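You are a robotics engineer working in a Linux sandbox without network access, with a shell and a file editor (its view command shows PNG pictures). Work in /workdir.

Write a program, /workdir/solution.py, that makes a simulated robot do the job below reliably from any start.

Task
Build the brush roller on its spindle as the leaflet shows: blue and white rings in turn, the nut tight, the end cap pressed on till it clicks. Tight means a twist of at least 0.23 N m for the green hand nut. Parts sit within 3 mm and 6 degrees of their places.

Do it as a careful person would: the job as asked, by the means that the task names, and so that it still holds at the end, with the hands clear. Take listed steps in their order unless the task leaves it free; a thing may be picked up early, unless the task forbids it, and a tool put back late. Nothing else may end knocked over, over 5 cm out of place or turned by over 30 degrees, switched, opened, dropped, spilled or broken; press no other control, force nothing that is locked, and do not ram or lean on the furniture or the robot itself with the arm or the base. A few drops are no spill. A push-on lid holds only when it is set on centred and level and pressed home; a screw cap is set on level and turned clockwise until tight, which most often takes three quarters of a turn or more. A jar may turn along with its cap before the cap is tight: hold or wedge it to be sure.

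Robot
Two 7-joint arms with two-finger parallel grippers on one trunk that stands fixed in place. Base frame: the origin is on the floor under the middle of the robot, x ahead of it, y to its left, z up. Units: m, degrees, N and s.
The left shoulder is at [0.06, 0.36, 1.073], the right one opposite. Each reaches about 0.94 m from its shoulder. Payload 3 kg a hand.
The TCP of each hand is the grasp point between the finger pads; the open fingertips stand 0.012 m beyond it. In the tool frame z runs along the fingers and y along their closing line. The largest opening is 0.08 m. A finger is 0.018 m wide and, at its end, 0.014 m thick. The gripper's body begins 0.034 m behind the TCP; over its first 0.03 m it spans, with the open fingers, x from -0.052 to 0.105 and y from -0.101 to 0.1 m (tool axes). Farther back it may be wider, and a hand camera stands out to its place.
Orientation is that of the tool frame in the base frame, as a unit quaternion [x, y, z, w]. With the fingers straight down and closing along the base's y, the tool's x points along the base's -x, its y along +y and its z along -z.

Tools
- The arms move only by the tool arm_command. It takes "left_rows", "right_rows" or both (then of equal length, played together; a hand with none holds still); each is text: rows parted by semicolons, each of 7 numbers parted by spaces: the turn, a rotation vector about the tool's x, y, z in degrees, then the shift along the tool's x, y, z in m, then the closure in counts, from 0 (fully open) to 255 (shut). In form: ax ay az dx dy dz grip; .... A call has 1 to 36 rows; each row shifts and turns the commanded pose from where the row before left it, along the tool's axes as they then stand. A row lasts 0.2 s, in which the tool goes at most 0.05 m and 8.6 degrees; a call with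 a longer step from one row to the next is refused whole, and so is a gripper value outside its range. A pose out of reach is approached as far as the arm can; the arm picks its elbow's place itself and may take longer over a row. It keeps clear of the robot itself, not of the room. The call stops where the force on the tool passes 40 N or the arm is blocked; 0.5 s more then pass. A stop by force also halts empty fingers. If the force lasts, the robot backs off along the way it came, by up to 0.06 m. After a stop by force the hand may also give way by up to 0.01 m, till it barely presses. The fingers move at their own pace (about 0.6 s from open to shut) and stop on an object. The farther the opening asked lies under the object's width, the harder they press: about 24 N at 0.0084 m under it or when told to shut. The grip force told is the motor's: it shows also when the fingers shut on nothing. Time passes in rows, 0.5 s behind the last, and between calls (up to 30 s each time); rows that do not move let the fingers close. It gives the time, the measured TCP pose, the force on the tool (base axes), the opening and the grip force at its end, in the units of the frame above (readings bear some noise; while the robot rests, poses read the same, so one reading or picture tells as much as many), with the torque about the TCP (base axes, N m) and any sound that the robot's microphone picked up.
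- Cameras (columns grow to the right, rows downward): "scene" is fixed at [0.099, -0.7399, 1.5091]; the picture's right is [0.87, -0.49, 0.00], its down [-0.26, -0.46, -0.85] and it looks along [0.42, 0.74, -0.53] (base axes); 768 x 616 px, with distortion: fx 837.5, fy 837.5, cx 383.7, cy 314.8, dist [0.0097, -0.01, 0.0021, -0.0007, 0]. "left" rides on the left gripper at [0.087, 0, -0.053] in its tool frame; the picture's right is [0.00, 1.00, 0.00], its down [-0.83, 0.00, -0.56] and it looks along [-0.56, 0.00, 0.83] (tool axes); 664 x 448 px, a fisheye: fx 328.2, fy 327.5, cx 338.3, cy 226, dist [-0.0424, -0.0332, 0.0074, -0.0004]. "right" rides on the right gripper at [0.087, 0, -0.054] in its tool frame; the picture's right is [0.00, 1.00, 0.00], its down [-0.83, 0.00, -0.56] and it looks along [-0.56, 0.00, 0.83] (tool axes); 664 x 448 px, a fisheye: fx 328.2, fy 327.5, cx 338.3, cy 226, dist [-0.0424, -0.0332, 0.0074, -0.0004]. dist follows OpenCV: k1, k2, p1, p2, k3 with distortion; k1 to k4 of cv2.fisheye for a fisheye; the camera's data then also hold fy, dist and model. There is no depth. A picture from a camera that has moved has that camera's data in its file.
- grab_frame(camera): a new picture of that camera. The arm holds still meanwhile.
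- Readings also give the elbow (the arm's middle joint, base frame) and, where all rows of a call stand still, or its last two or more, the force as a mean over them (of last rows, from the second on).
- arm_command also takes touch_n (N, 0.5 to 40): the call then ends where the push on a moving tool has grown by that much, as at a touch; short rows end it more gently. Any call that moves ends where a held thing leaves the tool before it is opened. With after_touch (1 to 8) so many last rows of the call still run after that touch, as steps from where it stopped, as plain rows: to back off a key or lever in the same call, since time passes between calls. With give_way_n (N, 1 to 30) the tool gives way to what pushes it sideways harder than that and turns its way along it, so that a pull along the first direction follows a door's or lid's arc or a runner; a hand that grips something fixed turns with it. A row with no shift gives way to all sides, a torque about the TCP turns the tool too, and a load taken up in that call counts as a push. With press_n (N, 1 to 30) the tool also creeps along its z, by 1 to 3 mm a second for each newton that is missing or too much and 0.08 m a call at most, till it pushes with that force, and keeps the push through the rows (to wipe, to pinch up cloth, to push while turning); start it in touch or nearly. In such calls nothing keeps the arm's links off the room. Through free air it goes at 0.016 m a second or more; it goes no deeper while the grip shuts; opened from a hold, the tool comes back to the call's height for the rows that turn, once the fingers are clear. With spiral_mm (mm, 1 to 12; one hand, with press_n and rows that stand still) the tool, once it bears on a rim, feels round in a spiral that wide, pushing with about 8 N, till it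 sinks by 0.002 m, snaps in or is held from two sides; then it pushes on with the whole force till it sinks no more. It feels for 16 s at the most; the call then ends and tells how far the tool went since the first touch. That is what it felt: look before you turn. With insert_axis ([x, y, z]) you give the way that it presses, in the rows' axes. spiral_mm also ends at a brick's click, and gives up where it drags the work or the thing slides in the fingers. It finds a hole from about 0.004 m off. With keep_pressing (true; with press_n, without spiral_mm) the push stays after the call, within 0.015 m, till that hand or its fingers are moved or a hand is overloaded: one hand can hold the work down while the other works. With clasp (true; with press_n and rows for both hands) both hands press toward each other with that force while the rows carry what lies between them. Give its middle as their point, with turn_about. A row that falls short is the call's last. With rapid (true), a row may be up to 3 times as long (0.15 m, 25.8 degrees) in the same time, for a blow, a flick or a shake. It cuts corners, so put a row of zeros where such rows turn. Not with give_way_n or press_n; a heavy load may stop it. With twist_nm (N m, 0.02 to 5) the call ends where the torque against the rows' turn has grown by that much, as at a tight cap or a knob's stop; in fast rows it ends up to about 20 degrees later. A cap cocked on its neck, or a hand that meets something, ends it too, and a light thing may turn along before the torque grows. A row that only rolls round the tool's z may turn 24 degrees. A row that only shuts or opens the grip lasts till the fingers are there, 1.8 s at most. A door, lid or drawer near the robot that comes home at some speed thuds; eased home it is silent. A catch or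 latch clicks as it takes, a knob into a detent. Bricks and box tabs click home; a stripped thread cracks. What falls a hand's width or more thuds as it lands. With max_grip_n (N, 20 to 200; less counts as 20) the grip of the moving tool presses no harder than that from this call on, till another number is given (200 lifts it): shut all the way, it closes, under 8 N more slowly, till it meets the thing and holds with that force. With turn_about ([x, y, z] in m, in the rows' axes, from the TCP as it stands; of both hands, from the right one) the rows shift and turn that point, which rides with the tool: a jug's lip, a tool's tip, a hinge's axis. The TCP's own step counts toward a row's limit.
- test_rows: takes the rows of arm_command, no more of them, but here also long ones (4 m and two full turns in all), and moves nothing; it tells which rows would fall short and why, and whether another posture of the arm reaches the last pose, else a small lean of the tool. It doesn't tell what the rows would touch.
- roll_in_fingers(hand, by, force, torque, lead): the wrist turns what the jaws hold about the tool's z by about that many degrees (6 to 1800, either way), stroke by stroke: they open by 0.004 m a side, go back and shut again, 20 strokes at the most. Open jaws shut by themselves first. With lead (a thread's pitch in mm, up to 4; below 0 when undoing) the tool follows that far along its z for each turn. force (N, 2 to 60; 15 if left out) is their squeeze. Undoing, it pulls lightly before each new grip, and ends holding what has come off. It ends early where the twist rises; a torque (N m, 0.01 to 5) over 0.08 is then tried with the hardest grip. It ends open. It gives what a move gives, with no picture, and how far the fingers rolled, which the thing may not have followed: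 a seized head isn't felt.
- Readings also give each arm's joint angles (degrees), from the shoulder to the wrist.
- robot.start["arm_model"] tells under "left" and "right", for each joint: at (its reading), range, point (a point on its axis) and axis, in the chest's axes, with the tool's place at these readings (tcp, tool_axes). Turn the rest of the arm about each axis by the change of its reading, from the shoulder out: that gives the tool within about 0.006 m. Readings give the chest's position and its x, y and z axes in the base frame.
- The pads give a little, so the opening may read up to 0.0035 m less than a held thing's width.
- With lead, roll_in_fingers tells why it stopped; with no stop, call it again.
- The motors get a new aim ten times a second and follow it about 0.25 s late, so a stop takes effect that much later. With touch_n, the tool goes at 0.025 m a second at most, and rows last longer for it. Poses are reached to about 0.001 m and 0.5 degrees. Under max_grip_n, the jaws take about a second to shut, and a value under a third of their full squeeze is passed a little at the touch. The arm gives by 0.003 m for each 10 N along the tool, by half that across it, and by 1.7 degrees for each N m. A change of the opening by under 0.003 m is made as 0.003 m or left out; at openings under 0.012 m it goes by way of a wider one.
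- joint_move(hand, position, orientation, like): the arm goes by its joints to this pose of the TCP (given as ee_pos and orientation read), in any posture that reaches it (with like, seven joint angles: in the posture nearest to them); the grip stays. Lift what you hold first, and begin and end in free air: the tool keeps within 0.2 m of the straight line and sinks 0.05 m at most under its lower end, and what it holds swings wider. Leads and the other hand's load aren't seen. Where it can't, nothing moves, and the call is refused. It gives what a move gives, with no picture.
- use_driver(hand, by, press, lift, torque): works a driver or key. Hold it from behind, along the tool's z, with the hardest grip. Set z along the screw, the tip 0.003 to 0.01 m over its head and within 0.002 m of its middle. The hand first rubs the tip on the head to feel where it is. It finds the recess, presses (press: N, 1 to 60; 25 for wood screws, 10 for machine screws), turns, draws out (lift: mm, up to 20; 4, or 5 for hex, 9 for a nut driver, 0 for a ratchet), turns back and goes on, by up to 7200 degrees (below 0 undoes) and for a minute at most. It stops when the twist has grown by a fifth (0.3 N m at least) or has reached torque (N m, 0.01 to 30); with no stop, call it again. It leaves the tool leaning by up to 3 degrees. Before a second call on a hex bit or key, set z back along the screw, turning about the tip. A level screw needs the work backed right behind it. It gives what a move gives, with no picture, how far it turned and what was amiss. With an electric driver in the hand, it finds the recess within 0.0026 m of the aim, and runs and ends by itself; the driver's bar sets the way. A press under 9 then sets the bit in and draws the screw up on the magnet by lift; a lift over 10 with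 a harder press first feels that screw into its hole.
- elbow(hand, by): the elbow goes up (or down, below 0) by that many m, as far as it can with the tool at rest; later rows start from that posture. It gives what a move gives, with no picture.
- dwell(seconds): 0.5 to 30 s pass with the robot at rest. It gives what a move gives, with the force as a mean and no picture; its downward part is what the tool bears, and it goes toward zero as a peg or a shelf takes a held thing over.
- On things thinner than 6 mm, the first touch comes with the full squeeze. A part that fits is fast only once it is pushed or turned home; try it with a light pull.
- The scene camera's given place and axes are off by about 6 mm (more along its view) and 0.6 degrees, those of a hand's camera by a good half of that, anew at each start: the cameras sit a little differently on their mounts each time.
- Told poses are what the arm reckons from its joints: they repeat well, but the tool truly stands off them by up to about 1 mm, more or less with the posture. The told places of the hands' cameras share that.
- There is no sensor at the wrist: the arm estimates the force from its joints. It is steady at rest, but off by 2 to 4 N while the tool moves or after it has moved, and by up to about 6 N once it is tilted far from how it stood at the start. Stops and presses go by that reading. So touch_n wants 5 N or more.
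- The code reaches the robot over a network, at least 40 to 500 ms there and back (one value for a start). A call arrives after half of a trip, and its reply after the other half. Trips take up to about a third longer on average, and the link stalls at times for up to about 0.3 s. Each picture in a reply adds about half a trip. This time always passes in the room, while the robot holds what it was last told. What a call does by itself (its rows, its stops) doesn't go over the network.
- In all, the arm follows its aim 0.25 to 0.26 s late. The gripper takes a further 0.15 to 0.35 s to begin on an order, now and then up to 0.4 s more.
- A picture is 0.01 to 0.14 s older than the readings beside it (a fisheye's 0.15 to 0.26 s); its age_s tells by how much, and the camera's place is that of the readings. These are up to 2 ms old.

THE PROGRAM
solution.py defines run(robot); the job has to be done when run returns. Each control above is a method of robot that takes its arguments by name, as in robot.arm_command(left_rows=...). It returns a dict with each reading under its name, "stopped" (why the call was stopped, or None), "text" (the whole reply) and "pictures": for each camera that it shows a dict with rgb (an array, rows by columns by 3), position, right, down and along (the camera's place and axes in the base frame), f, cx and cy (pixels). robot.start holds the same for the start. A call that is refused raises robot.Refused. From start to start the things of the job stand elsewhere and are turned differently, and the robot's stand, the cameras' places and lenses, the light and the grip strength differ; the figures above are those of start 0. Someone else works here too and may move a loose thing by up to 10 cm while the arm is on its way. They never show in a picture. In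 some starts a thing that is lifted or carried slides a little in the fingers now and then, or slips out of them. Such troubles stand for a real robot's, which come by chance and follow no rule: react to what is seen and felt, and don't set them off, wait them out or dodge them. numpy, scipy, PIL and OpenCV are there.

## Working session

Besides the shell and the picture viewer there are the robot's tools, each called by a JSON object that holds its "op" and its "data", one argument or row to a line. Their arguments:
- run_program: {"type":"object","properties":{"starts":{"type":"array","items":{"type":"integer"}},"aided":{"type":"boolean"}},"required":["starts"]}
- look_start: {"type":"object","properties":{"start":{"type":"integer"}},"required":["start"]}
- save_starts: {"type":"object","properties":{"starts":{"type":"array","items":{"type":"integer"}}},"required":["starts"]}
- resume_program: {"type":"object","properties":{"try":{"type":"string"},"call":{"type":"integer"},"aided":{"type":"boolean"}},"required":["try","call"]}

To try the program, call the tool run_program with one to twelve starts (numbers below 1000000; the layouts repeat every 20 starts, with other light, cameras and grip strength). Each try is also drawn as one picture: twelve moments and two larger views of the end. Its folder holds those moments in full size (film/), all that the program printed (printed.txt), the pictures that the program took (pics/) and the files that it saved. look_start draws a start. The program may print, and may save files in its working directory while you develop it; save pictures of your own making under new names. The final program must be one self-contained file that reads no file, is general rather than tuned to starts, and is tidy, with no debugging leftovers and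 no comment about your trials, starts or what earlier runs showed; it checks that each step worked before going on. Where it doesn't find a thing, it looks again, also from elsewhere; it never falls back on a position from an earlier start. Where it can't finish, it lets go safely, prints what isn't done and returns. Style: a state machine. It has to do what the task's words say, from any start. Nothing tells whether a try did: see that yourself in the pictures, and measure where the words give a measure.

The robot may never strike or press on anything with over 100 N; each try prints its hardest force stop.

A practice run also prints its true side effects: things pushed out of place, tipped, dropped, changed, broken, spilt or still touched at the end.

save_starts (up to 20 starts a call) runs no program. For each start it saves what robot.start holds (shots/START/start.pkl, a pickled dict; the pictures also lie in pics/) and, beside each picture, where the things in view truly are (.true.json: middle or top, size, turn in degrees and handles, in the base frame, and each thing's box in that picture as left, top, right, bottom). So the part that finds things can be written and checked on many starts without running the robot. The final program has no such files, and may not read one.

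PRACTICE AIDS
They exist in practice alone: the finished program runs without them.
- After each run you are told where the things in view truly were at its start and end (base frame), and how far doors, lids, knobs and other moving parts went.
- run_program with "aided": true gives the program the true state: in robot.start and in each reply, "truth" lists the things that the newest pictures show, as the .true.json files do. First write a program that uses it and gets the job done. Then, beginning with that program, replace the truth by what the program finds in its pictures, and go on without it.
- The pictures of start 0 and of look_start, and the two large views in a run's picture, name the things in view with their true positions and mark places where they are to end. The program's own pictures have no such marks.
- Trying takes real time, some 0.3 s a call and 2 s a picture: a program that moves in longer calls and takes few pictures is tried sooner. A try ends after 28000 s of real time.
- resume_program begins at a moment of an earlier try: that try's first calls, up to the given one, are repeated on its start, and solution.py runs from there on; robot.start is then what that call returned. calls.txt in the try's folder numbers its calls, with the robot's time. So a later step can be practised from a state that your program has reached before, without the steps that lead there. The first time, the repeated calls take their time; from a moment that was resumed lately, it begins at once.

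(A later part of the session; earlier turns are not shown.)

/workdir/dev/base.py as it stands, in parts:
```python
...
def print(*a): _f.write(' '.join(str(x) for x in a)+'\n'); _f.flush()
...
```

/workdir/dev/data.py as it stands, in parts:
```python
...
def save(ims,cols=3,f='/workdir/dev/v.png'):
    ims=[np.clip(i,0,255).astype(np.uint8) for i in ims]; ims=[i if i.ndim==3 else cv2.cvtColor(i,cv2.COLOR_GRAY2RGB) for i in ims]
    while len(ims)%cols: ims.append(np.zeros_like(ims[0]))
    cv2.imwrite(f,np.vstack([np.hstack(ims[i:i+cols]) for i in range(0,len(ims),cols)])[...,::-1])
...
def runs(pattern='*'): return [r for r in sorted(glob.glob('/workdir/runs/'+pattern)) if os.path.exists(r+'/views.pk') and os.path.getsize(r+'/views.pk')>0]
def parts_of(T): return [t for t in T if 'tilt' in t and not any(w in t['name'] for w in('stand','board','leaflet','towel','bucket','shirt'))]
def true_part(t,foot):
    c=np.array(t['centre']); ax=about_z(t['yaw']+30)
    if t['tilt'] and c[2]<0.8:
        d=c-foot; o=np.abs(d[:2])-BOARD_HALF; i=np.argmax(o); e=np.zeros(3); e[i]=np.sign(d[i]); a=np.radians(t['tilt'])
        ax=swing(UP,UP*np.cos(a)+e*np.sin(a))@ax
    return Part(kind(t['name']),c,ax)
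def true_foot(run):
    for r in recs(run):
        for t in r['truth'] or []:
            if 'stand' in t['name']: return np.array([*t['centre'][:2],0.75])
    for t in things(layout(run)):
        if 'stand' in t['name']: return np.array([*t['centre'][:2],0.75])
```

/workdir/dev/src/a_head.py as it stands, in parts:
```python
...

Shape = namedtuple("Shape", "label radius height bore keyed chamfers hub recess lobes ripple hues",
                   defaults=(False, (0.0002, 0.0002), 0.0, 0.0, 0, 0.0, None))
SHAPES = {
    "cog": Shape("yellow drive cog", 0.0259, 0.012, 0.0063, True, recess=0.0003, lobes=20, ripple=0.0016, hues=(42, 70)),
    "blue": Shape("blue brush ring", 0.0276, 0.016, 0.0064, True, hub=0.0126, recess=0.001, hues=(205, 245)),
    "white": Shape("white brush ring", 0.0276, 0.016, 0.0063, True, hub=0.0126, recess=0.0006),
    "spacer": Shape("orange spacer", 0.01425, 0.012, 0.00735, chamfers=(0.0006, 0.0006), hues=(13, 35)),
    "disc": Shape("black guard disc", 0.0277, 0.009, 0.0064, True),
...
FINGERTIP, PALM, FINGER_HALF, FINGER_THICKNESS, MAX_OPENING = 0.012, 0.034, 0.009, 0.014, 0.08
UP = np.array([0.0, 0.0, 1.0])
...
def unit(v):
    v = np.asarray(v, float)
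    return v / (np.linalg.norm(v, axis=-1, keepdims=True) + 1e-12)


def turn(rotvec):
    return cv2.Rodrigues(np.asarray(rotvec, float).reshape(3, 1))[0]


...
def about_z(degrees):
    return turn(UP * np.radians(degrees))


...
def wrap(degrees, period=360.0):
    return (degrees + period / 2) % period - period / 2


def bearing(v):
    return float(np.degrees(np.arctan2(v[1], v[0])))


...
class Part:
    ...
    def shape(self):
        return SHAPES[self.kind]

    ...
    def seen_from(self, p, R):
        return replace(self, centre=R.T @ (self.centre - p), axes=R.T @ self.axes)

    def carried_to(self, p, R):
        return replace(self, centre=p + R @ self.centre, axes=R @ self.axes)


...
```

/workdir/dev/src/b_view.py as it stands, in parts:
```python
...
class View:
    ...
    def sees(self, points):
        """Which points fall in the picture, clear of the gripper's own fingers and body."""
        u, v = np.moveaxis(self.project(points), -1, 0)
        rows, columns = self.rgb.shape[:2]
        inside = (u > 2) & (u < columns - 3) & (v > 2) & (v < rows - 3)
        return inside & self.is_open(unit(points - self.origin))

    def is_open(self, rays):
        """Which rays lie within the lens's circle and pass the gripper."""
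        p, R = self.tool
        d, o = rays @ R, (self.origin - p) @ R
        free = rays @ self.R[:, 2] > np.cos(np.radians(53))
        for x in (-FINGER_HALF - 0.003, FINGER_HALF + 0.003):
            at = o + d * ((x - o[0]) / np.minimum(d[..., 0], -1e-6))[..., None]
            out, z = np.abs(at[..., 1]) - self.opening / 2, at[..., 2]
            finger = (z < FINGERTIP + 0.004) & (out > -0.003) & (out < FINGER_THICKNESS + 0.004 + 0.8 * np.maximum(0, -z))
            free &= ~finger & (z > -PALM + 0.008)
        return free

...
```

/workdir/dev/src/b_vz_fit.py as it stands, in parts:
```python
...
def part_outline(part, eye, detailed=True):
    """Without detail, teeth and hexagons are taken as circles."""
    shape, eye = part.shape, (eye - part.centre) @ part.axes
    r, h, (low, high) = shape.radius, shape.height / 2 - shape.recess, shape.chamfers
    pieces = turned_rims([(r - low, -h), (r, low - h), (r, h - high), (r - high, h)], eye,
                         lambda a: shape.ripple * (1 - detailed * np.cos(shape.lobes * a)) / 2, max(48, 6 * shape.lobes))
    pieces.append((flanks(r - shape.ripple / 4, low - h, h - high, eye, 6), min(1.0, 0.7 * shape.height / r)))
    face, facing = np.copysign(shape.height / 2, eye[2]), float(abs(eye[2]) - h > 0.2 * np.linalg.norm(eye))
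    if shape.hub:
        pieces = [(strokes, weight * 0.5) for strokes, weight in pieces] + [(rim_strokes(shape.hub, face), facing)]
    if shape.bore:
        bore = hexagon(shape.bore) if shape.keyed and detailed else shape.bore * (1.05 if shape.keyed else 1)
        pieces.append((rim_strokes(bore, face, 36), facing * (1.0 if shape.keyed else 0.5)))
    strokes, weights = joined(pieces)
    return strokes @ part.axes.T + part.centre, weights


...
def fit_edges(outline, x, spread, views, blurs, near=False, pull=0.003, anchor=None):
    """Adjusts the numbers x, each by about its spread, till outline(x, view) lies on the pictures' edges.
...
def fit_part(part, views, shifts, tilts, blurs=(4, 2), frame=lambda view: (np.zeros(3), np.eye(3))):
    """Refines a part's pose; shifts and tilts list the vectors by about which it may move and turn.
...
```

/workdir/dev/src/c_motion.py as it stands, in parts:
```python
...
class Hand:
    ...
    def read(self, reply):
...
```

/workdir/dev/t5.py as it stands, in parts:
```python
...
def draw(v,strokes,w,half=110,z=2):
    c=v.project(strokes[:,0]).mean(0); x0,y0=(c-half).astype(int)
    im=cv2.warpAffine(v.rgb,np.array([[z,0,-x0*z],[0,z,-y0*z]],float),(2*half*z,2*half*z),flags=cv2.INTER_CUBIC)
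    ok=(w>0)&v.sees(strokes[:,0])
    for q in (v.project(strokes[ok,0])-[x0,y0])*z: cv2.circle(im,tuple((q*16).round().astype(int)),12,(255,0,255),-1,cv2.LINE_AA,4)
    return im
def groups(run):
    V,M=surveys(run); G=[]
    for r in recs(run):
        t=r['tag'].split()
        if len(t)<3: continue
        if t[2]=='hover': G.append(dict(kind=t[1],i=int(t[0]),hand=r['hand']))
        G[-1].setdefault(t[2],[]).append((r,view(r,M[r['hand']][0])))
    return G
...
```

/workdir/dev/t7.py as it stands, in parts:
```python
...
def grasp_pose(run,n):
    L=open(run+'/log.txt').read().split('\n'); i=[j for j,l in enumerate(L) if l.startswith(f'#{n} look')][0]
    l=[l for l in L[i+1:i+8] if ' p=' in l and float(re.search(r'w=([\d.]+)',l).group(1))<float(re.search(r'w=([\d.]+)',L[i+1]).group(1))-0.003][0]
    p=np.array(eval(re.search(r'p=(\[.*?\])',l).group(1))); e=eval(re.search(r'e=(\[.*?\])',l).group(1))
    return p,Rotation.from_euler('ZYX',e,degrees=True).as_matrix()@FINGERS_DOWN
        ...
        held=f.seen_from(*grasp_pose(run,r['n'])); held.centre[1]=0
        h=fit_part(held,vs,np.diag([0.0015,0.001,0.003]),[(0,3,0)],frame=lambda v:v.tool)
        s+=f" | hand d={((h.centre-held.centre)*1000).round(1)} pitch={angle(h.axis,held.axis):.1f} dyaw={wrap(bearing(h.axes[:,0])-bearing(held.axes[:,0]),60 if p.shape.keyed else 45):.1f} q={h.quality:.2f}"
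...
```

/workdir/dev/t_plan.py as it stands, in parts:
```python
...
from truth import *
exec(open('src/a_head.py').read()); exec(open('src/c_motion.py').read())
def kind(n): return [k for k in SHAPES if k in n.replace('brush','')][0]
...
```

View /workdir/dev/v.png

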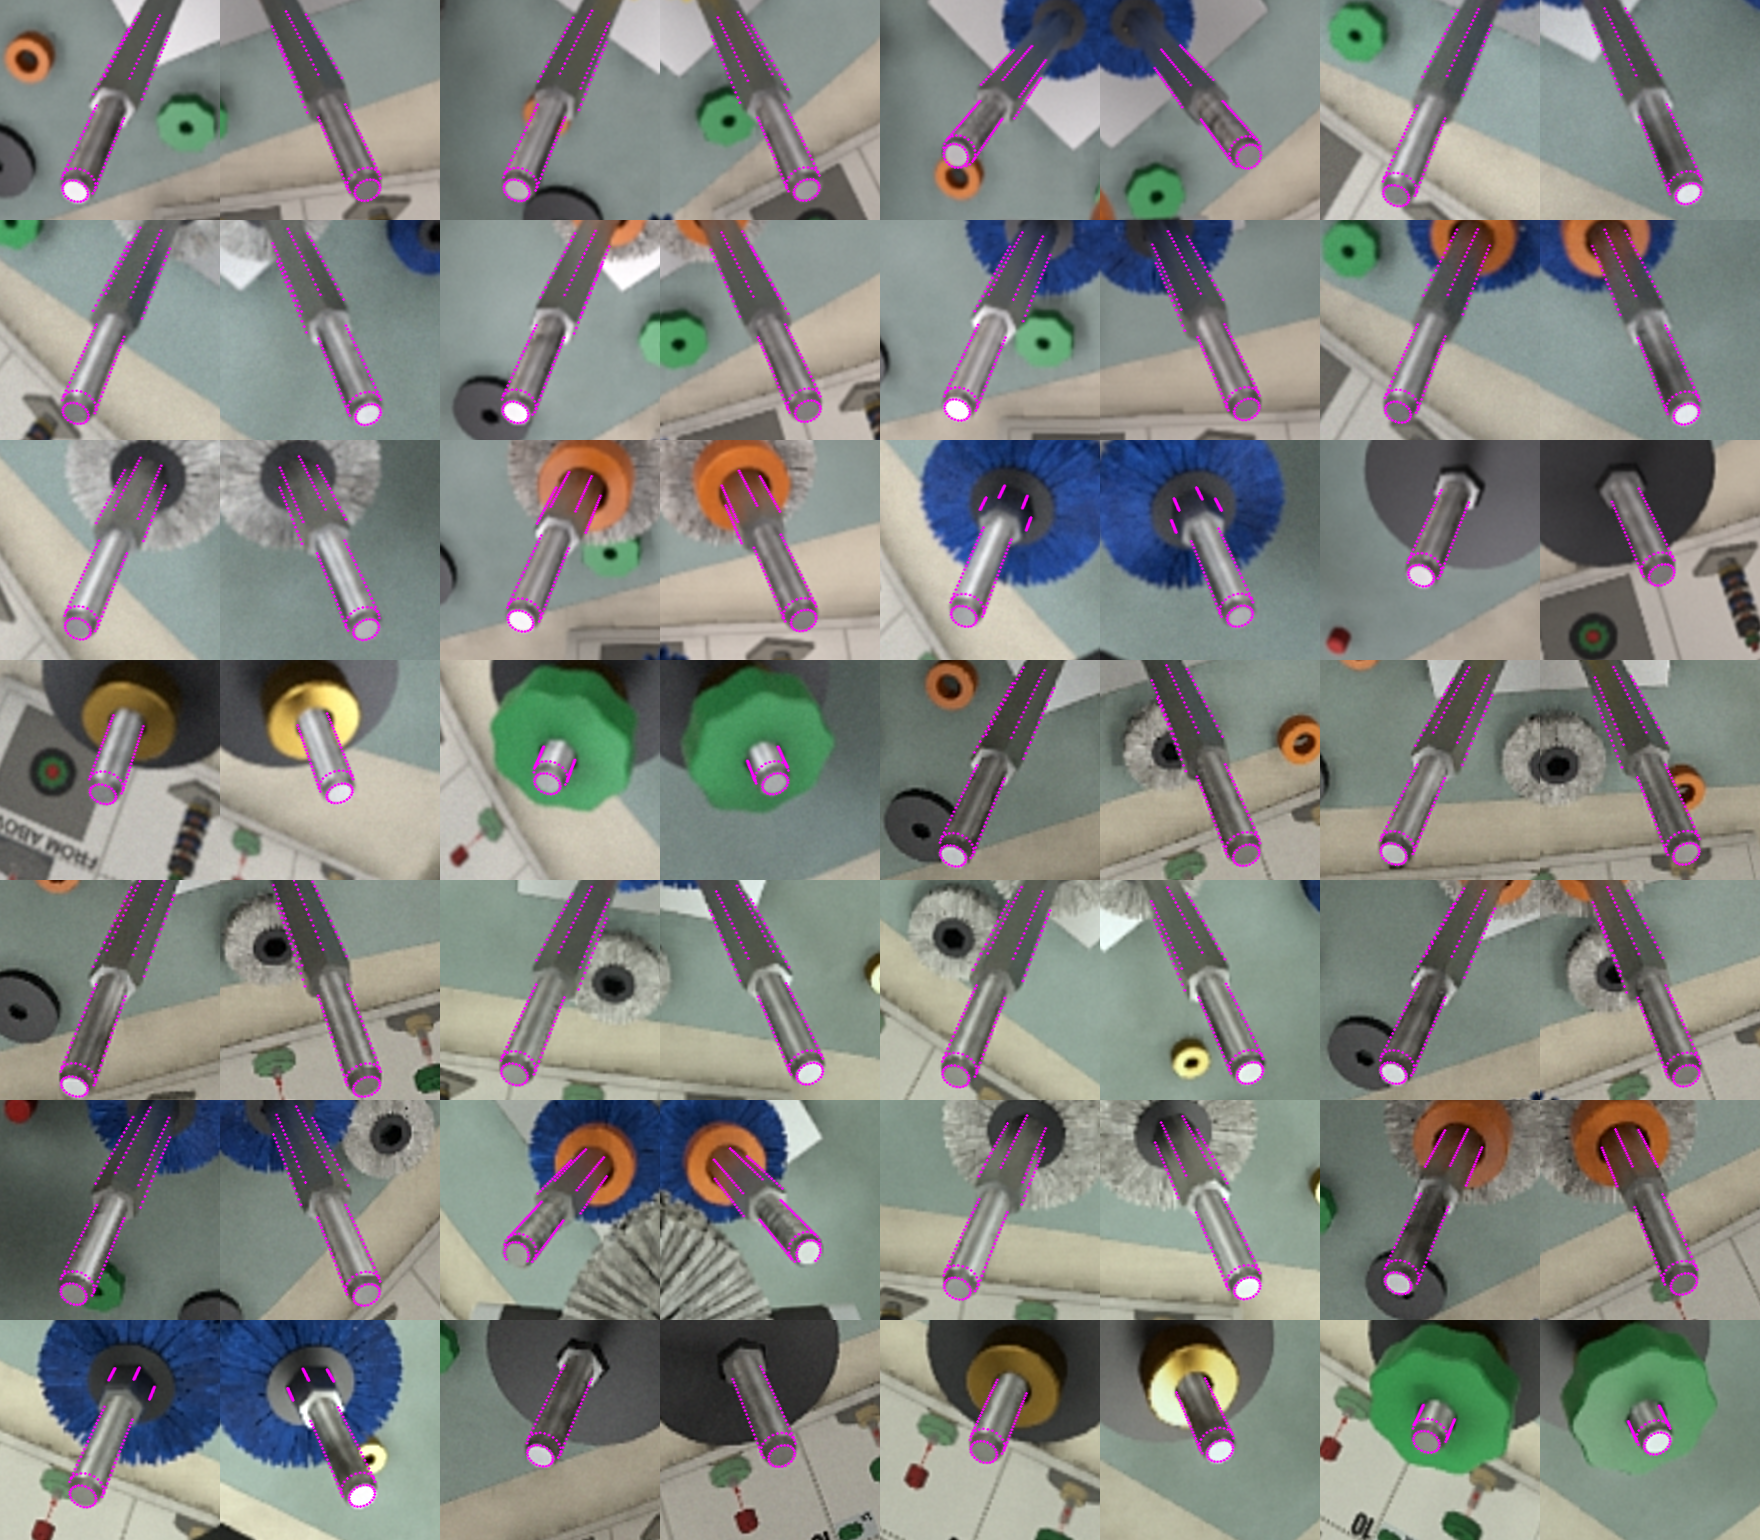

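```bash
cd /workdir/dev; python - <<'EOF'
s=open('src/b_view.py').read()
s=s.replace('''        return inside & self.is_open(unit(points - self.origin))

    def is_open(self, rays):
        """Which rays lie within the lens's circle and pass the gripper."""
''','''        return inside & self.is_open(unit(points - self.origin), np.linalg.norm(points - self.origin, axis=-1))

    def is_open(self, rays, reach=1.0):
        """Which rays lie within the lens's circle and pass the gripper on their way."""
''').replace('''            at = o + d * ((x - o[0]) / np.minimum(d[..., 0], -1e-6))[..., None]
''','''            way = (x - o[0]) / np.minimum(d[..., 0], -1e-6)
            at = o + d * way[..., None]
''').replace('''            free &= ~finger & (z > -PALM + 0.008)
''','''            free &= (way > reach - 0.016) | ~finger & (z > -PALM + 0.008)
''')
open('src/b_view.py','w').write(s)
EOF
cat > t8.py <<'EOF'
from t7 import *
ims=[]
for run in runs('008_start4*'):
    foot=true_foot(run)
    for g in groups(run):
        if g['i'] not in (2,11,12,13): continue
        r,near=g['near'][0]; far=g['far'][0][1]
        t=min(parts_of(r['truth']),key=lambda t:np.linalg.norm(np.array(t['centre'])-r['p'])); p=true_part(t,foot)
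        f=fit_part(p,[far,near],np.eye(3)*0.003,[(8,0,0),(0,8,0)] if t['tilt'] else [])
        vs=[v for _,v in g['stud']]
        held=f.seen_from(*grasp_pose(run,r['n'])); held.centre[1]=0
        h=fit_part(held,vs,np.diag([0.00001,0.001,0.00001]),[],frame=lambda v:v.tool)
        ims.append(draw(vs[0],*part_outline(h.carried_to(*vs[0].tool),vs[0].origin),half=75,z=3))
        if g['i']==12: print(t)
save(ims,4)
EOF
python t8.py
```

```text
{'name': 'green hand nut', 'centre': [0.742, 0.025, 0.757], 'size': [0.036, 0.036, 0.015], 'yaw': -157.0, 'tilt': 0, 'foot_top_z': [0.75, 0.765]}
{'name': 'green hand nut', 'centre': [0.662, -0.204, 0.757], 'size': [0.036, 0.036, 0.015], 'yaw': -115.0, 'tilt': 0, 'foot_top_z': [0.75, 0.765]}
```

View /workdir/dev/v.png

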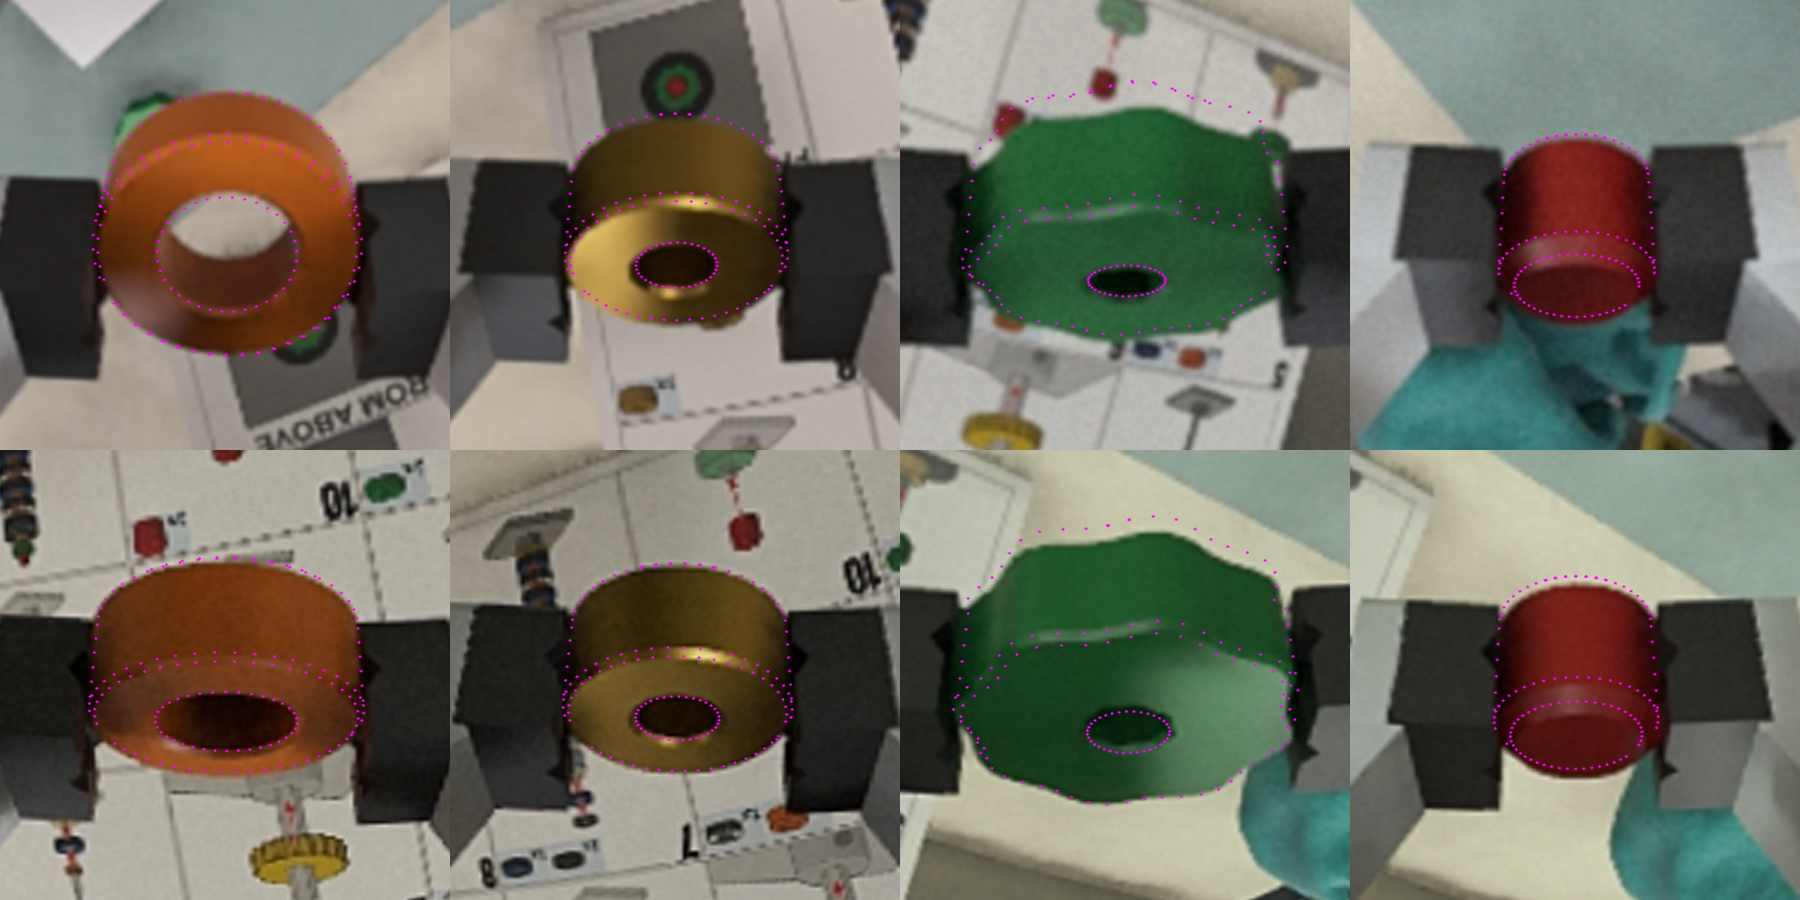

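```bash
cd /workdir/dev; python - <<'EOF'
s=open('src/a_head.py').read()
s=s.replace("defaults=(False, (0.0002, 0.0002), 0.0, 0.0, 0, 0.0, None))","defaults=(False, (0.0002, 0.0002), 0.0, (0.0, 0.0), 0, 0.0, None))")
import re
s=re.sub(r"recess=([\d.]+)",r"recess=(\1, \1)",s).replace("recess=(0.0002, 0.0002)","recess=(0.0028, 0.0)")
open('src/a_head.py','w').write(s)
s=open('src/b_vz_fit.py').read()
s=s.replace("r, h, (low, high) = shape.radius, shape.height / 2 - shape.recess, shape.chamfers","r, (low, high) = shape.radius, shape.chamfers\n    bottom, top = shape.recess[0] - shape.height / 2, shape.height / 2 - shape.recess[1]")
s=s.replace("[(r - low, -h), (r, low - h), (r, h - high), (r - high, h)]","[(r - low, bottom), (r, bottom + low), (r, top - high), (r - high, top)]").replace("low - h, h - high, eye","bottom + low, top - high, eye").replace("abs(eye[2]) - h >","abs(eye[2]) - top >")
open('src/b_vz_fit.py','w').write(s)
EOF
cat > t6.py <<'EOF'
from t7 import *
res={}
for run in runs('00[78]*'):
    foot=true_foot(run)
    for g in groups(run):
        if 'above' not in g or g['stud'][0][0]['width']<0.01 or (run[-2:]=='46' and g['i'] in(4,5,6)): continue
        r,near=g['near'][0]; far=g['far'][0][1]
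        t=min(parts_of(r['truth']),key=lambda t:np.linalg.norm(np.array(t['centre'])-r['p'])); p=true_part(t,foot)
        if t['tilt']: continue
        k=p.kind; S=SHAPES[k]; p.centre[2]=(0.75 if p.centre[2]>0.751 else 0.74)+S.height/2
        f=fit_part(p,[far,near],np.eye(3)[:2]*0.002,[])
        vs=[v for _,v in g['stud']]; G=grasp_pose(run,r['n'])
        held=f.seen_from(*G); held.centre[1]=0
        h=fit_part(held,vs,np.diag([0.00001,0.001,0.00001]),[],frame=lambda v:v.tool)
        def out(x,v):
            SHAPES[k]=S._replace(radius=S.radius+x[3],bore=S.bore and S.bore+x[4],hub=S.hub and S.hub+x[5],ripple=S.ripple and S.ripple+x[5],recess=(S.recess[0]+x[6],S.recess[1]+x[7]))
            q=replace(f,centre=f.centre+x[:3],axes=f.axes@turn(UP*x[8]))
            if v in vs:
                c=q.seen_from(*G).centre; c[1]=h.centre[1]+x[9]; q=replace(h,centre=c,axes=h.axes@turn(UP*x[10])).carried_to(*v.tool)
            return part_outline(q,v.origin)
        x,q=fit_edges(out,np.zeros(11),[.001,.001,.0003,.001,.0005,.0005,.001,.001 if S.hub else .0003,.05,.0005,.05],[far,near]+vs,(1.5,1.2,.7,.7,.7,.7),True,pull=0.001)
        out(x,near); s=SHAPES[k]; SHAPES[k]=S
        res.setdefault(k,[]).append(np.array([s.radius,s.bore,s.hub,s.ripple,*s.recess,x[2],q/1000])*1000)
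for k,v in res.items(): print(k,len(v),np.median(v,0).round(2),np.std(v,0).round(2))
EOF
python t6.py
```

```text
cog 5 [25.97  6.38  0.    1.14  1.56  0.69  0.19  0.53] [0.31 0.05 0.   0.15 0.68 0.22 0.24 0.02]
blue 7 [27.57  6.33 12.55  0.    1.29  1.12  0.35  0.55] [0.16 0.09 0.05 0.   0.18 0.14 0.32 0.01]
spacer 11 [14.32  7.34  0.    0.    0.79 -0.32  0.01  0.59] [0.07 0.08 0.   0.   0.13 0.08 0.38 0.02]
white 7 [27.68  6.3  12.55  0.    1.74  0.49  0.01  0.45] [0.11 0.04 0.11 0.   0.16 0.12 0.3  0.01]
disc 2 [27.74  6.38  0.    0.    0.16 -0.17  0.12  0.48] [0.   0.06 0.   0.   0.08 0.02 0.21 0.03]
bush 2 [11.68  4.16  0.    0.    0.73 -0.37  0.07  0.58] [0.04 0.02 0.   0.   0.07 0.   0.06 0.01]
nut 2 [17.7   3.82  0.    1.4   3.62 -0.33 -0.01  0.54] [0.01 0.14 0.   0.06 0.04 0.03 0.23 0.01]
cap 2 [ 8.2   0.    0.    0.    0.67 -0.35  0.36  0.62] [0.02 0.   0.   0.   0.09 0.07 0.08 0.01]
```

```bash
cd /workdir/dev; python - <<'EOF'
s=open('src/a_head.py').read()
a=s.index('Shape = namedtuple'); b=s.index('ORDER = ')
s=s[:a]+'''# bore: half its width; chamfers and recess (of the rim behind the face): at the bottom and at the top
Shape = namedtuple("Shape", "label radius height bore keyed chamfers recess hub lobes ripple hues",
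                   defaults=(False, (0.0002, 0.0002), (0.0, 0.0), 0.0, 0, 0.0, None))
SHAPES = {
    "cog": Shape("yellow drive cog", 0.0259, 0.012, 0.0064, True, recess=(0.0011, 0.0003), lobes=20, ripple=0.0014,
                 hues=(42, 70)),
    "blue": Shape("blue brush ring", 0.0276, 0.016, 0.0064, True, recess=(0.0013, 0.001), hub=0.0126, hues=(205, 245)),
    "white": Shape("white brush ring", 0.0276, 0.016, 0.0064, True, recess=(0.0017, 0.0005), hub=0.0126),
    "spacer": Shape("orange spacer", 0.0143, 0.012, 0.0074, False, (0.0006, 0.0004), (0.0007, 0.0), hues=(13, 35)),
    "disc": Shape("black guard disc", 0.0277, 0.009, 0.0064, True),
    "bush": Shape("brass bush", 0.0117, 0.012, 0.0042, False, (0.0006, 0.0004), (0.0006, 0.0), hues=(35, 62)),
    "nut": Shape("green hand nut", 0.0177, 0.015, 0.0039, False, (0.0008, 0.0006), (0.0035, 0.0), lobes=8,
                 ripple=0.0014, hues=(110, 155)),
    "cap": Shape("red end cap", 0.0082, 0.015, 0.0, False, (0.0002, 0.0015), (0.0005, 0.0), hues=(-20, 13)),
}
'''+s[b:]
open('src/a_head.py','w').write(s)
EOF
sed -i 's/np.diag(\[0.0015,0.001,0.003\]),\[(0,3,0)\]/np.diag([0.001,0.001,0.003]),[(0,2,0)]/' t7.py; python t7.py '00[78]*' | cut -c1-200
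```

```text
/workdir/runs/007_start1
l cog    t  0 d=[-1.3 -0.9 -1. ] dt=0.0 q=0.50 | hand d=[ 0.8 -0.5 -0.3] pitch=0.9 dyaw=0.6 q=0.46 | stud [ 0.2  0.2 -0.8] q=0.31 rel err [-0.  -0.2 -1. ]
l blue   t 21 d=[ 0.4 -1.1 -1. ] dt=0.3 q=0.54 | hand d=[-0.2 -0.9 -0.7] pitch=0.0 dyaw=-0.2 q=0.54 | stud [-0.4 -0.1 -0.8] q=0.35 rel err [ 0.2 -0.  -0.8]
/workdir/runs/007_start11
l cog    t 13 d=[ 0.2  1.5 -1.9] dt=2.5 q=0.51 | hand d=[ 0.8  1.3 -0.4] pitch=0.0 dyaw=-7.4 q=0.46 | stud [ 0.7  1.6 -0.7] q=0.43 rel err [ 0.4  0.  -0.5]
l blue   t  0 d=[-0.2  1.7 -1.3] dt=0.0 q=0.63 | hand d=[ 0.5  1.5 -0.3] pitch=0.3 dyaw=1.2 q=0.53 | stud [-0.1  1.7 -0.6] q=0.40 rel err [-0.2  0.5 -0.6]
l spacer t  0 d=[ 0.5  1.6 -1. ] dt=0.0 q=0.60 | hand d=[ 0.3  0.9 -0.1] pitch=1.2 dyaw=-0.0 q=0.57 | stud [ 1.  1. -1.] q=0.35 rel err [-0.3 -0.3  0.1]
r white  t  0 d=[-0.7  0.4 -0.4] dt=0.0 q=0.49 | hand d=[-0.4  0.4 -0.1] pitch=1.5 dyaw=1.4 q=0.46 | stud [-1.  -0.1  0.1] q=0.38 rel err [ 0.6  0.4 -0.8]
/workdir/runs/007_start12
l cog    t  0 d=[-1.5 -0.4 -0.8] dt=0.0 q=0.55 | hand d=[ 1.  -0.1 -0.7] pitch=0.4 dyaw=0.5 q=0.50 | stud [-1.  -0.  -0.9] q=0.44 rel err [ 0.9 -0.2 -0.5]
l blue   t 13 d=[-1.4 -0.2 -0.9] dt=0.7 q=0.62 | hand d=[ 0.2 -0.6 -0.1] pitch=0.1 dyaw=5.1 q=0.52 | stud [-0.8 -0.4 -0.6] q=0.39 rel err [-0.4 -0.8 -0.1]
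l spacer t  0 d=[-0.7 -0.3 -1. ] dt=0.0 q=0.60 | hand d=[-0.2 -0.7 -0.3] pitch=0.7 dyaw=-0.0 q=0.60 | stud [-1.2 -0.4 -0.7] q=0.34 rel err [-0.2  0.1 -0.7]
r white  t  0 d=[0.8 0.3 0.1] dt=0.0 q=0.48 | hand d=[-0.  1.  0.] pitch=1.2 dyaw=0.6 q=0.44 | stud [0.3 0.7 0.2] q=0.38 rel err [-0.2  0.1  0.5]
r spacer t  0 d=[-0.2 -0.1  1.7] dt=0.0 q=0.59 | hand d=[ 0.2  0.5 -0.6] pitch=0.1 dyaw=0.0 q=0.56 | stud [-0.1  0.3  1.1] q=0.41 rel err [ 0.7 -0.2 -0.3]
/workdir/runs/008_start43
l cog    t  0 d=[0.1 0.5 0.8] dt=0.0 q=0.54 | hand d=[ 1.3 -0.1 -1.5] pitch=0.9 dyaw=-0.0 q=0.50 | stud [1.2 0.3 0.2] q=0.41 rel err [-0.1 -0.2 -1. ]
l blue   t 16 d=[ 0.4  2.  -0.3] dt=0.3 q=0.55 | hand d=[ 0.1 -0.3 -0.2] pitch=0.1 dyaw=0.9 q=0.48 | stud [ 0.9 -0.2  0. ] q=0.37 rel err [-0.8  0.1 -0.4]
l spacer t 38 d=[ 1.3  0.1 -0.1] dt=1.7 q=0.60 | hand d=[-0.3 -0.3  0.8] pitch=1.5 dyaw=-0.1 q=0.54 | stud [ 1.1  0.1 -0.2] q=0.38 rel err [-0.3 -0.6  0.4]
r white  t  0 d=[0.2 1.3 0.4] dt=0.0 q=0.45 | hand d=[ 0.1  1.2 -0.1] pitch=1.7 dyaw=4.5 q=0.43 | stud [0.5 1.5 0.1] q=0.40 rel err [ 0.1 -0.4  0.4]
r spacer t  0 d=[-0.2  1.2  0.3] dt=0.0 q=0.55 | hand d=[-0.1  1.1 -0.2] pitch=0.4 dyaw=-0.0 q=0.54 | stud [ 0.6  1.4 -0.2] q=0.34 rel err [-0.4 -0.4  0.3]
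l blue   t  0 d=[0.7 0.5 0.3] dt=0.0 q=0.57 | hand d=[ 0.1 -0.1 -0.7] pitch=0.1 dyaw=-6.0 q=0.50 | stud [1.  0.2 0.1] q=0.41 rel err [-0.6 -0.5 -0.9]
l spacer t  0 d=[1.2 0.5 0.2] dt=0.0 q=0.57 | hand d=[-0.1 -0.3 -0.1] pitch=0.9 dyaw=-0.0 q=0.56 | stud [0.9 0.6 0.2] q=0.35 rel err [ 0.3 -0.7 -0.4]
r white  t  0 d=[0.9 1.4 0.1] dt=0.0 q=0.46 | hand d=[-0.2  1.   0.2] pitch=0.5 dyaw=1.0 q=0.42 | stud [0.5 1.4 0.4] q=0.39 rel err [ 0.3 -0.2  0.1]
r spacer t  0 d=[0.3 1.5 0.8] dt=0.0 q=0.59 | hand d=[-0.3  1.  -0.8] pitch=0.6 dyaw=-0.0 q=0.53 | stud [-0.   1.3  0.1] q=0.27 rel err [ 0.8 -0.  -0.1]
l blue   t  0 d=[ 1.1  0.3 -0.5] dt=0.0 q=0.57 | hand d=[-0.4 -0.   0.3] pitch=0.0 dyaw=1.5 q=0.52 | stud [1.  0.5 0.1] q=0.38 rel err [-0.7 -0.5 -0.1]
r disc   t  0 d=[ 0.6  1.4 -0.4] dt=0.0 q=0.45 | hand d=[-0.1  1.  -0.6] pitch=0.5 dyaw=4.1 q=0.47 | stud [0.2 1.2 0.3] q=0.40 rel err [ 0.5 -0.3 -1.1]
l bush   t  0 d=[1.  0.6 0.6] dt=0.0 q=0.57 | hand d=[-0.3 -0.  -0.4] pitch=0.9 dyaw=-0.0 q=0.56 | stud [0.9 0.6 0. ] q=0.39 rel err [-0.1 -0.6  0.6]
r nut    t  0 d=[ 0.7  1.3 -0.7] dt=0.0 q=0.51 | hand d=[-0.1  1.1 -0.3] pitch=0.0 dyaw=0.7 q=0.55 | stud [0.4 1.5 0.7] q=0.40 rel err [ 0.6 -0.8 -0.8]
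r cap    t  0 d=[-0.8  1.1  0.1] dt=0.0 q=0.59 | hand d=[ 0.7  0.8 -1.3] pitch=0.1 dyaw=0.0 q=0.63 | stud [-0.1  1.1  0.2] q=0.51 rel err [ 0.9 -0.2 -0.2]
/workdir/runs/008_start46
l cog    t  0 d=[-0.5 -0.7  0.3] dt=0.0 q=0.56 | hand d=[ 1.2 -0.9 -0.7] pitch=0.8 dyaw=0.1 q=0.53 | stud [-0.5 -0.7  0.5] q=0.43 rel err [ 0.5 -0.1 -1.3]
l blue   t  0 d=[-0.2 -0.8 -0.4] dt=0.0 q=0.59 | hand d=[ 0.3 -0.6 -0. ] pitch=0.2 dyaw=1.7 q=0.52 | stud [-0.2 -0.7  0.2] q=0.41 rel err [ 0.2 -0.2 -0.7]
l spacer t  0 d=[ 0.1 -0.8 -0.1] dt=0.0 q=0.60 | hand d=[ 0.3 -0.9 -0.5] pitch=0.2 dyaw=0.0 q=0.59 | stud [-0.4 -0.8  0.4] q=0.41 rel err [ 0.5 -0.3 -0.8]
r white  t  0 d=[ 1.   0.8 -0.1] dt=0.0 q=0.48 | hand d=[-0.6  0.9  0.2] pitch=1.2 dyaw=5.1 q=0.46 | stud [0.6 0.8 0.4] q=0.38 rel err [-0.3  0.1  0.1]
r spacer t  0 d=[ 0.8  0.8 -0.7] dt=0.0 q=0.57 | hand d=[-0.7  0.9  2.7] pitch=0.0 dyaw=0.0 q=0.56 | stud [-0.   0.9  0.6] q=0.38 rel err [0.1 0.3 0.3]
l blue   t  0 d=[-0.3 -0.9 -0.5] dt=0.0 q=0.59 | hand d=[ 0.1 -1.   3. ] pitch=0.2 dyaw=1.4 q=0.55 | stud [-0.3 -0.8  0.1] q=0.43 rel err [ 0.3 -0.2 -0.4]
l spacer t  0 d=[-0.3 -0.5  0.1] dt=0.0 q=0.57 | hand d=[-0.1 -0.8  1.8] pitch=1.0 dyaw=0.0 q=0.54 | stud [-0.9 -0.7  0.2] q=0.33 rel err [ 0.7 -0.4 -0.1]
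r white  t  0 d=[0.3 0.4 0.5] dt=0.0 q=0.48 | hand d=[-0.6  0.9 -0.2] pitch=0.2 dyaw=6.0 q=0.41 | stud [-0.1  0.8  0.3] q=0.43 rel err [-0.2  0.5  0.6]
r spacer t  0 d=[0.3 0.8 0.6] dt=0.0 q=0.61 | hand d=[ 0.   1.  -0.5] pitch=0.9 dyaw=-0.0 q=0.58 | stud [ 0.8  0.8 -0. ] q=0.31 rel err [-0.3  0.7  1. ]
l blue   t  0 d=[-0.1 -0.8  0.1] dt=0.0 q=0.59 | hand d=[ 0.3 -0.9 -0.4] pitch=0.5 dyaw=-1.4 q=0.53 | stud [-0.1 -0.8 -0. ] q=0.46 rel err [ 0.   0.4 -0.3]
r disc   t  0 d=[ 0.8  0.9 -1. ] dt=0.0 q=0.49 | hand d=[-0.5  1.   0.6] pitch=0.4 dyaw=0.7 q=0.54 | stud [0.3 1.  0.5] q=0.47 rel err [-0.5  0.2 -0.9]
l bush   t  0 d=[ 0.4 -0.8 -0.4] dt=0.0 q=0.58 | hand d=[-0.3 -0.7  0.3] pitch=0.9 dyaw=-0.0 q=0.60 | stud [-0.8 -1.   0.2] q=0.40 rel err [ 0.9  0.1 -0.2]
r nut    t  0 d=[ 1.1  0.8 -0.9] dt=0.0 q=0.53 | hand d=[-0.3  0.9  0.5] pitch=0.3 dyaw=-0.4 q=0.55 | stud [0.4 0.8 0.6] q=0.51 rel err [ 0.6  0.7 -0.4]
r cap    t  0 d=[ 0.7  0.8 -0.3] dt=0.0 q=0.62 | hand d=[ 0.4  1.2 -1.1] pitch=0.9 dyaw=-0.0 q=0.63 | stud [-0.1  0.7  0.8] q=0.51 rel err [ 0.8  0.3 -1.1]
/workdir/runs/008_start57
l cog    t  0 d=[0.1 1.8 0.3] dt=0.0 q=0.53 | hand d=[ 0.3  1.7 -0.6] pitch=1.3 dyaw=0.9 q=0.51 | stud [-0.2  1.8  0.6] q=0.36 rel err [ 1.  -0.1 -0.7]
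l blue   t  0 d=[-0.   1.6  0.2] dt=0.0 q=0.58 | hand d=[-0.   1.7 -0.1] pitch=0.3 dyaw=-4.5 q=0.52 | stud [-0.1  1.8  0.5] q=0.38 rel err [-0.2 -0.1 -0.8]
l spacer t  0 d=[0.  1.6 1. ] dt=0.0 q=0.59 | hand d=[ 0.4  1.5 -0.9] pitch=0.6 dyaw=0.0 q=0.53 | stud [0.2 1.4 0.4] q=0.33 rel err [0.1 0.5 0.4]
r white  t  0 d=[ 0.5 -0.9 -0. ] dt=0.0 q=0.49 | hand d=[-0.1 -0.4  0.1] pitch=0.7 dyaw=0.6 q=0.44 | stud [ 0.6 -0.6  0.6] q=0.38 rel err [ 0.3  0.1 -0.6]
r spacer t  0 d=[ 0.3 -0.7  0.1] dt=0.0 q=0.61 | hand d=[-0.1 -0.6  0.4] pitch=0.7 dyaw=-0.0 q=0.57 | stud [ 0.3 -0.8  0.4] q=0.42 rel err [-0.3 -0.5  0.2]
l blue   t  0 d=[-0.1  2.   0.4] dt=0.0 q=0.56 | hand d=[-0.   1.8 -0.7] pitch=0.4 dyaw=0.6 q=0.52 | stud [-0.4  1.8  0.8] q=0.35 rel err [-0.4  0.3 -0.7]
r spacer t  0 d=[-0.  -0.9  0.2] dt=0.0 q=0.61 | hand d=[-0.  -0.7  0. ] pitch=0.9 dyaw=0.0 q=0.57 | stud [ 0.1 -0.9  0.2] q=0.39 rel err [-0.1 -0.1  0.6]
```

```bash
cd /workdir/dev; cat > t9.py <<'EOF'
from t7 import *
rng=np.random.default_rng(1); E={}; ims=[]
for run in runs('00[78]*'):
    foot=true_foot(run)
    for g in groups(run):
        if 'above' not in g or g['stud'][0][0]['width']<0.01 or not SHAPES[g['kind']].keyed: continue
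        r,near=g['near'][0]; far=g['far'][0][1]
        t=min(parts_of(r['truth']),key=lambda t:np.linalg.norm(np.array(t['centre'])-r['p'])); p=true_part(t,foot)
        vs=[v for _,v in g['stud']]
        now=[t for t in parts_of(g['stud'][1][0]['truth']) if t['centre'][2]>0.98][0]
        a=[];b=[]
        for rep in range(3):
            p0=replace(p,centre=p.centre+rng.normal(0,0.002,3),axes=p.axes@about_z(rng.uniform(0,360)))
            f=fit_part(p0,[far,near],np.eye(3)*0.003,[(8,0,0),(0,8,0)] if t['tilt'] else [])
            held=f.seen_from(*grasp_pose(run,r['n'])); held.centre[1]=0
            h=fit_part(held,vs,np.diag([0.001,0.001,0.003]),[(0,2,0)],frame=lambda v:v.tool)
            a.append(wrap(bearing(f.axes[:,0])-bearing(p.axes[:,0]),60)); b.append(wrap(bearing(h.carried_to(*vs[1].tool).axes[:,0])-now['yaw']-30,60))
        E.setdefault(p.kind,[]).append(a+b)
        if np.abs(b).max()>3: ims.append(draw(vs[0],*part_outline(h.carried_to(*vs[0].tool),vs[0].origin),half=55,z=4))
for k,v in E.items(): print(k); print(np.array(v).round(1))
if ims: save([255*(i/255.)**0.6 for i in ims[:8]],4)
EOF
python t9.py
```

```text
cog
[[-2.3 -2.3 -2.3 -2.8 -2.9 -2.8]
 [-1.6 -1.6 -1.6  0.7  6.2  6.2]
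 [ 0.   0.1  0.3 -0.8 -0.8 -0.8]
 [ 1.2  1.2  1.2  1.7  1.7  1.7]
 [ 1.   1.1  1.   1.5  1.5  1.5]
 [ 1.8  2.   1.5  1.1  1.1  1.1]]
blue
[[-0.7 -3.8 -0.6  0.7  0.8  0.7]
 [ 0.3  1.6  1.6  1.3  1.3  1.3]
 [-1.4 -1.6 -1.4  0.6  0.5  0.7]
 [-2.8 -2.8 -2.1 -1.7 -1.6 -1.6]
 [ 2.4  2.5  2.5  3.6 -3.1  3.7]
 [-0.7 -0.7 -0.7 -2.1 -2.1 -2.1]
 [-0.2  0.1  0.1 -1.6 -1.9 -1.8]
 [ 1.5  1.5  1.5  1.9  1.9  2. ]
 [ 2.4  2.3  2.4  3.8  3.8  3.8]
 [-1.8 -1.5 -1.4  3.   2.9  2.9]
 [ 3.5  3.4  3.9  3.1  3.1  3.3]]
white
[[-0.3 -0.3 -0.4 -1.8 -1.7 -1.7]
 [-1.  -1.  -1.  -1.5 -1.6 -1.5]
 [ 3.3  2.4  2.  -3.2 -3.3 -3.3]
 [ 1.7  1.6  1.7  1.4  1.3  1.3]
 [ 1.7  1.6  1.8 -3.4 -3.4 -3.4]
 [-0.4 -0.4 -0.5 -6.4 -5.9 -6.4]
 [-3.6  2.6  2.4  1.8  1.9  1.8]]
disc
[[-1.4 -1.5 -0.3 -4.2 -4.1 -4.1]
 [ 2.1  0.6  2.2 -1.  -1.  -1.1]]
```

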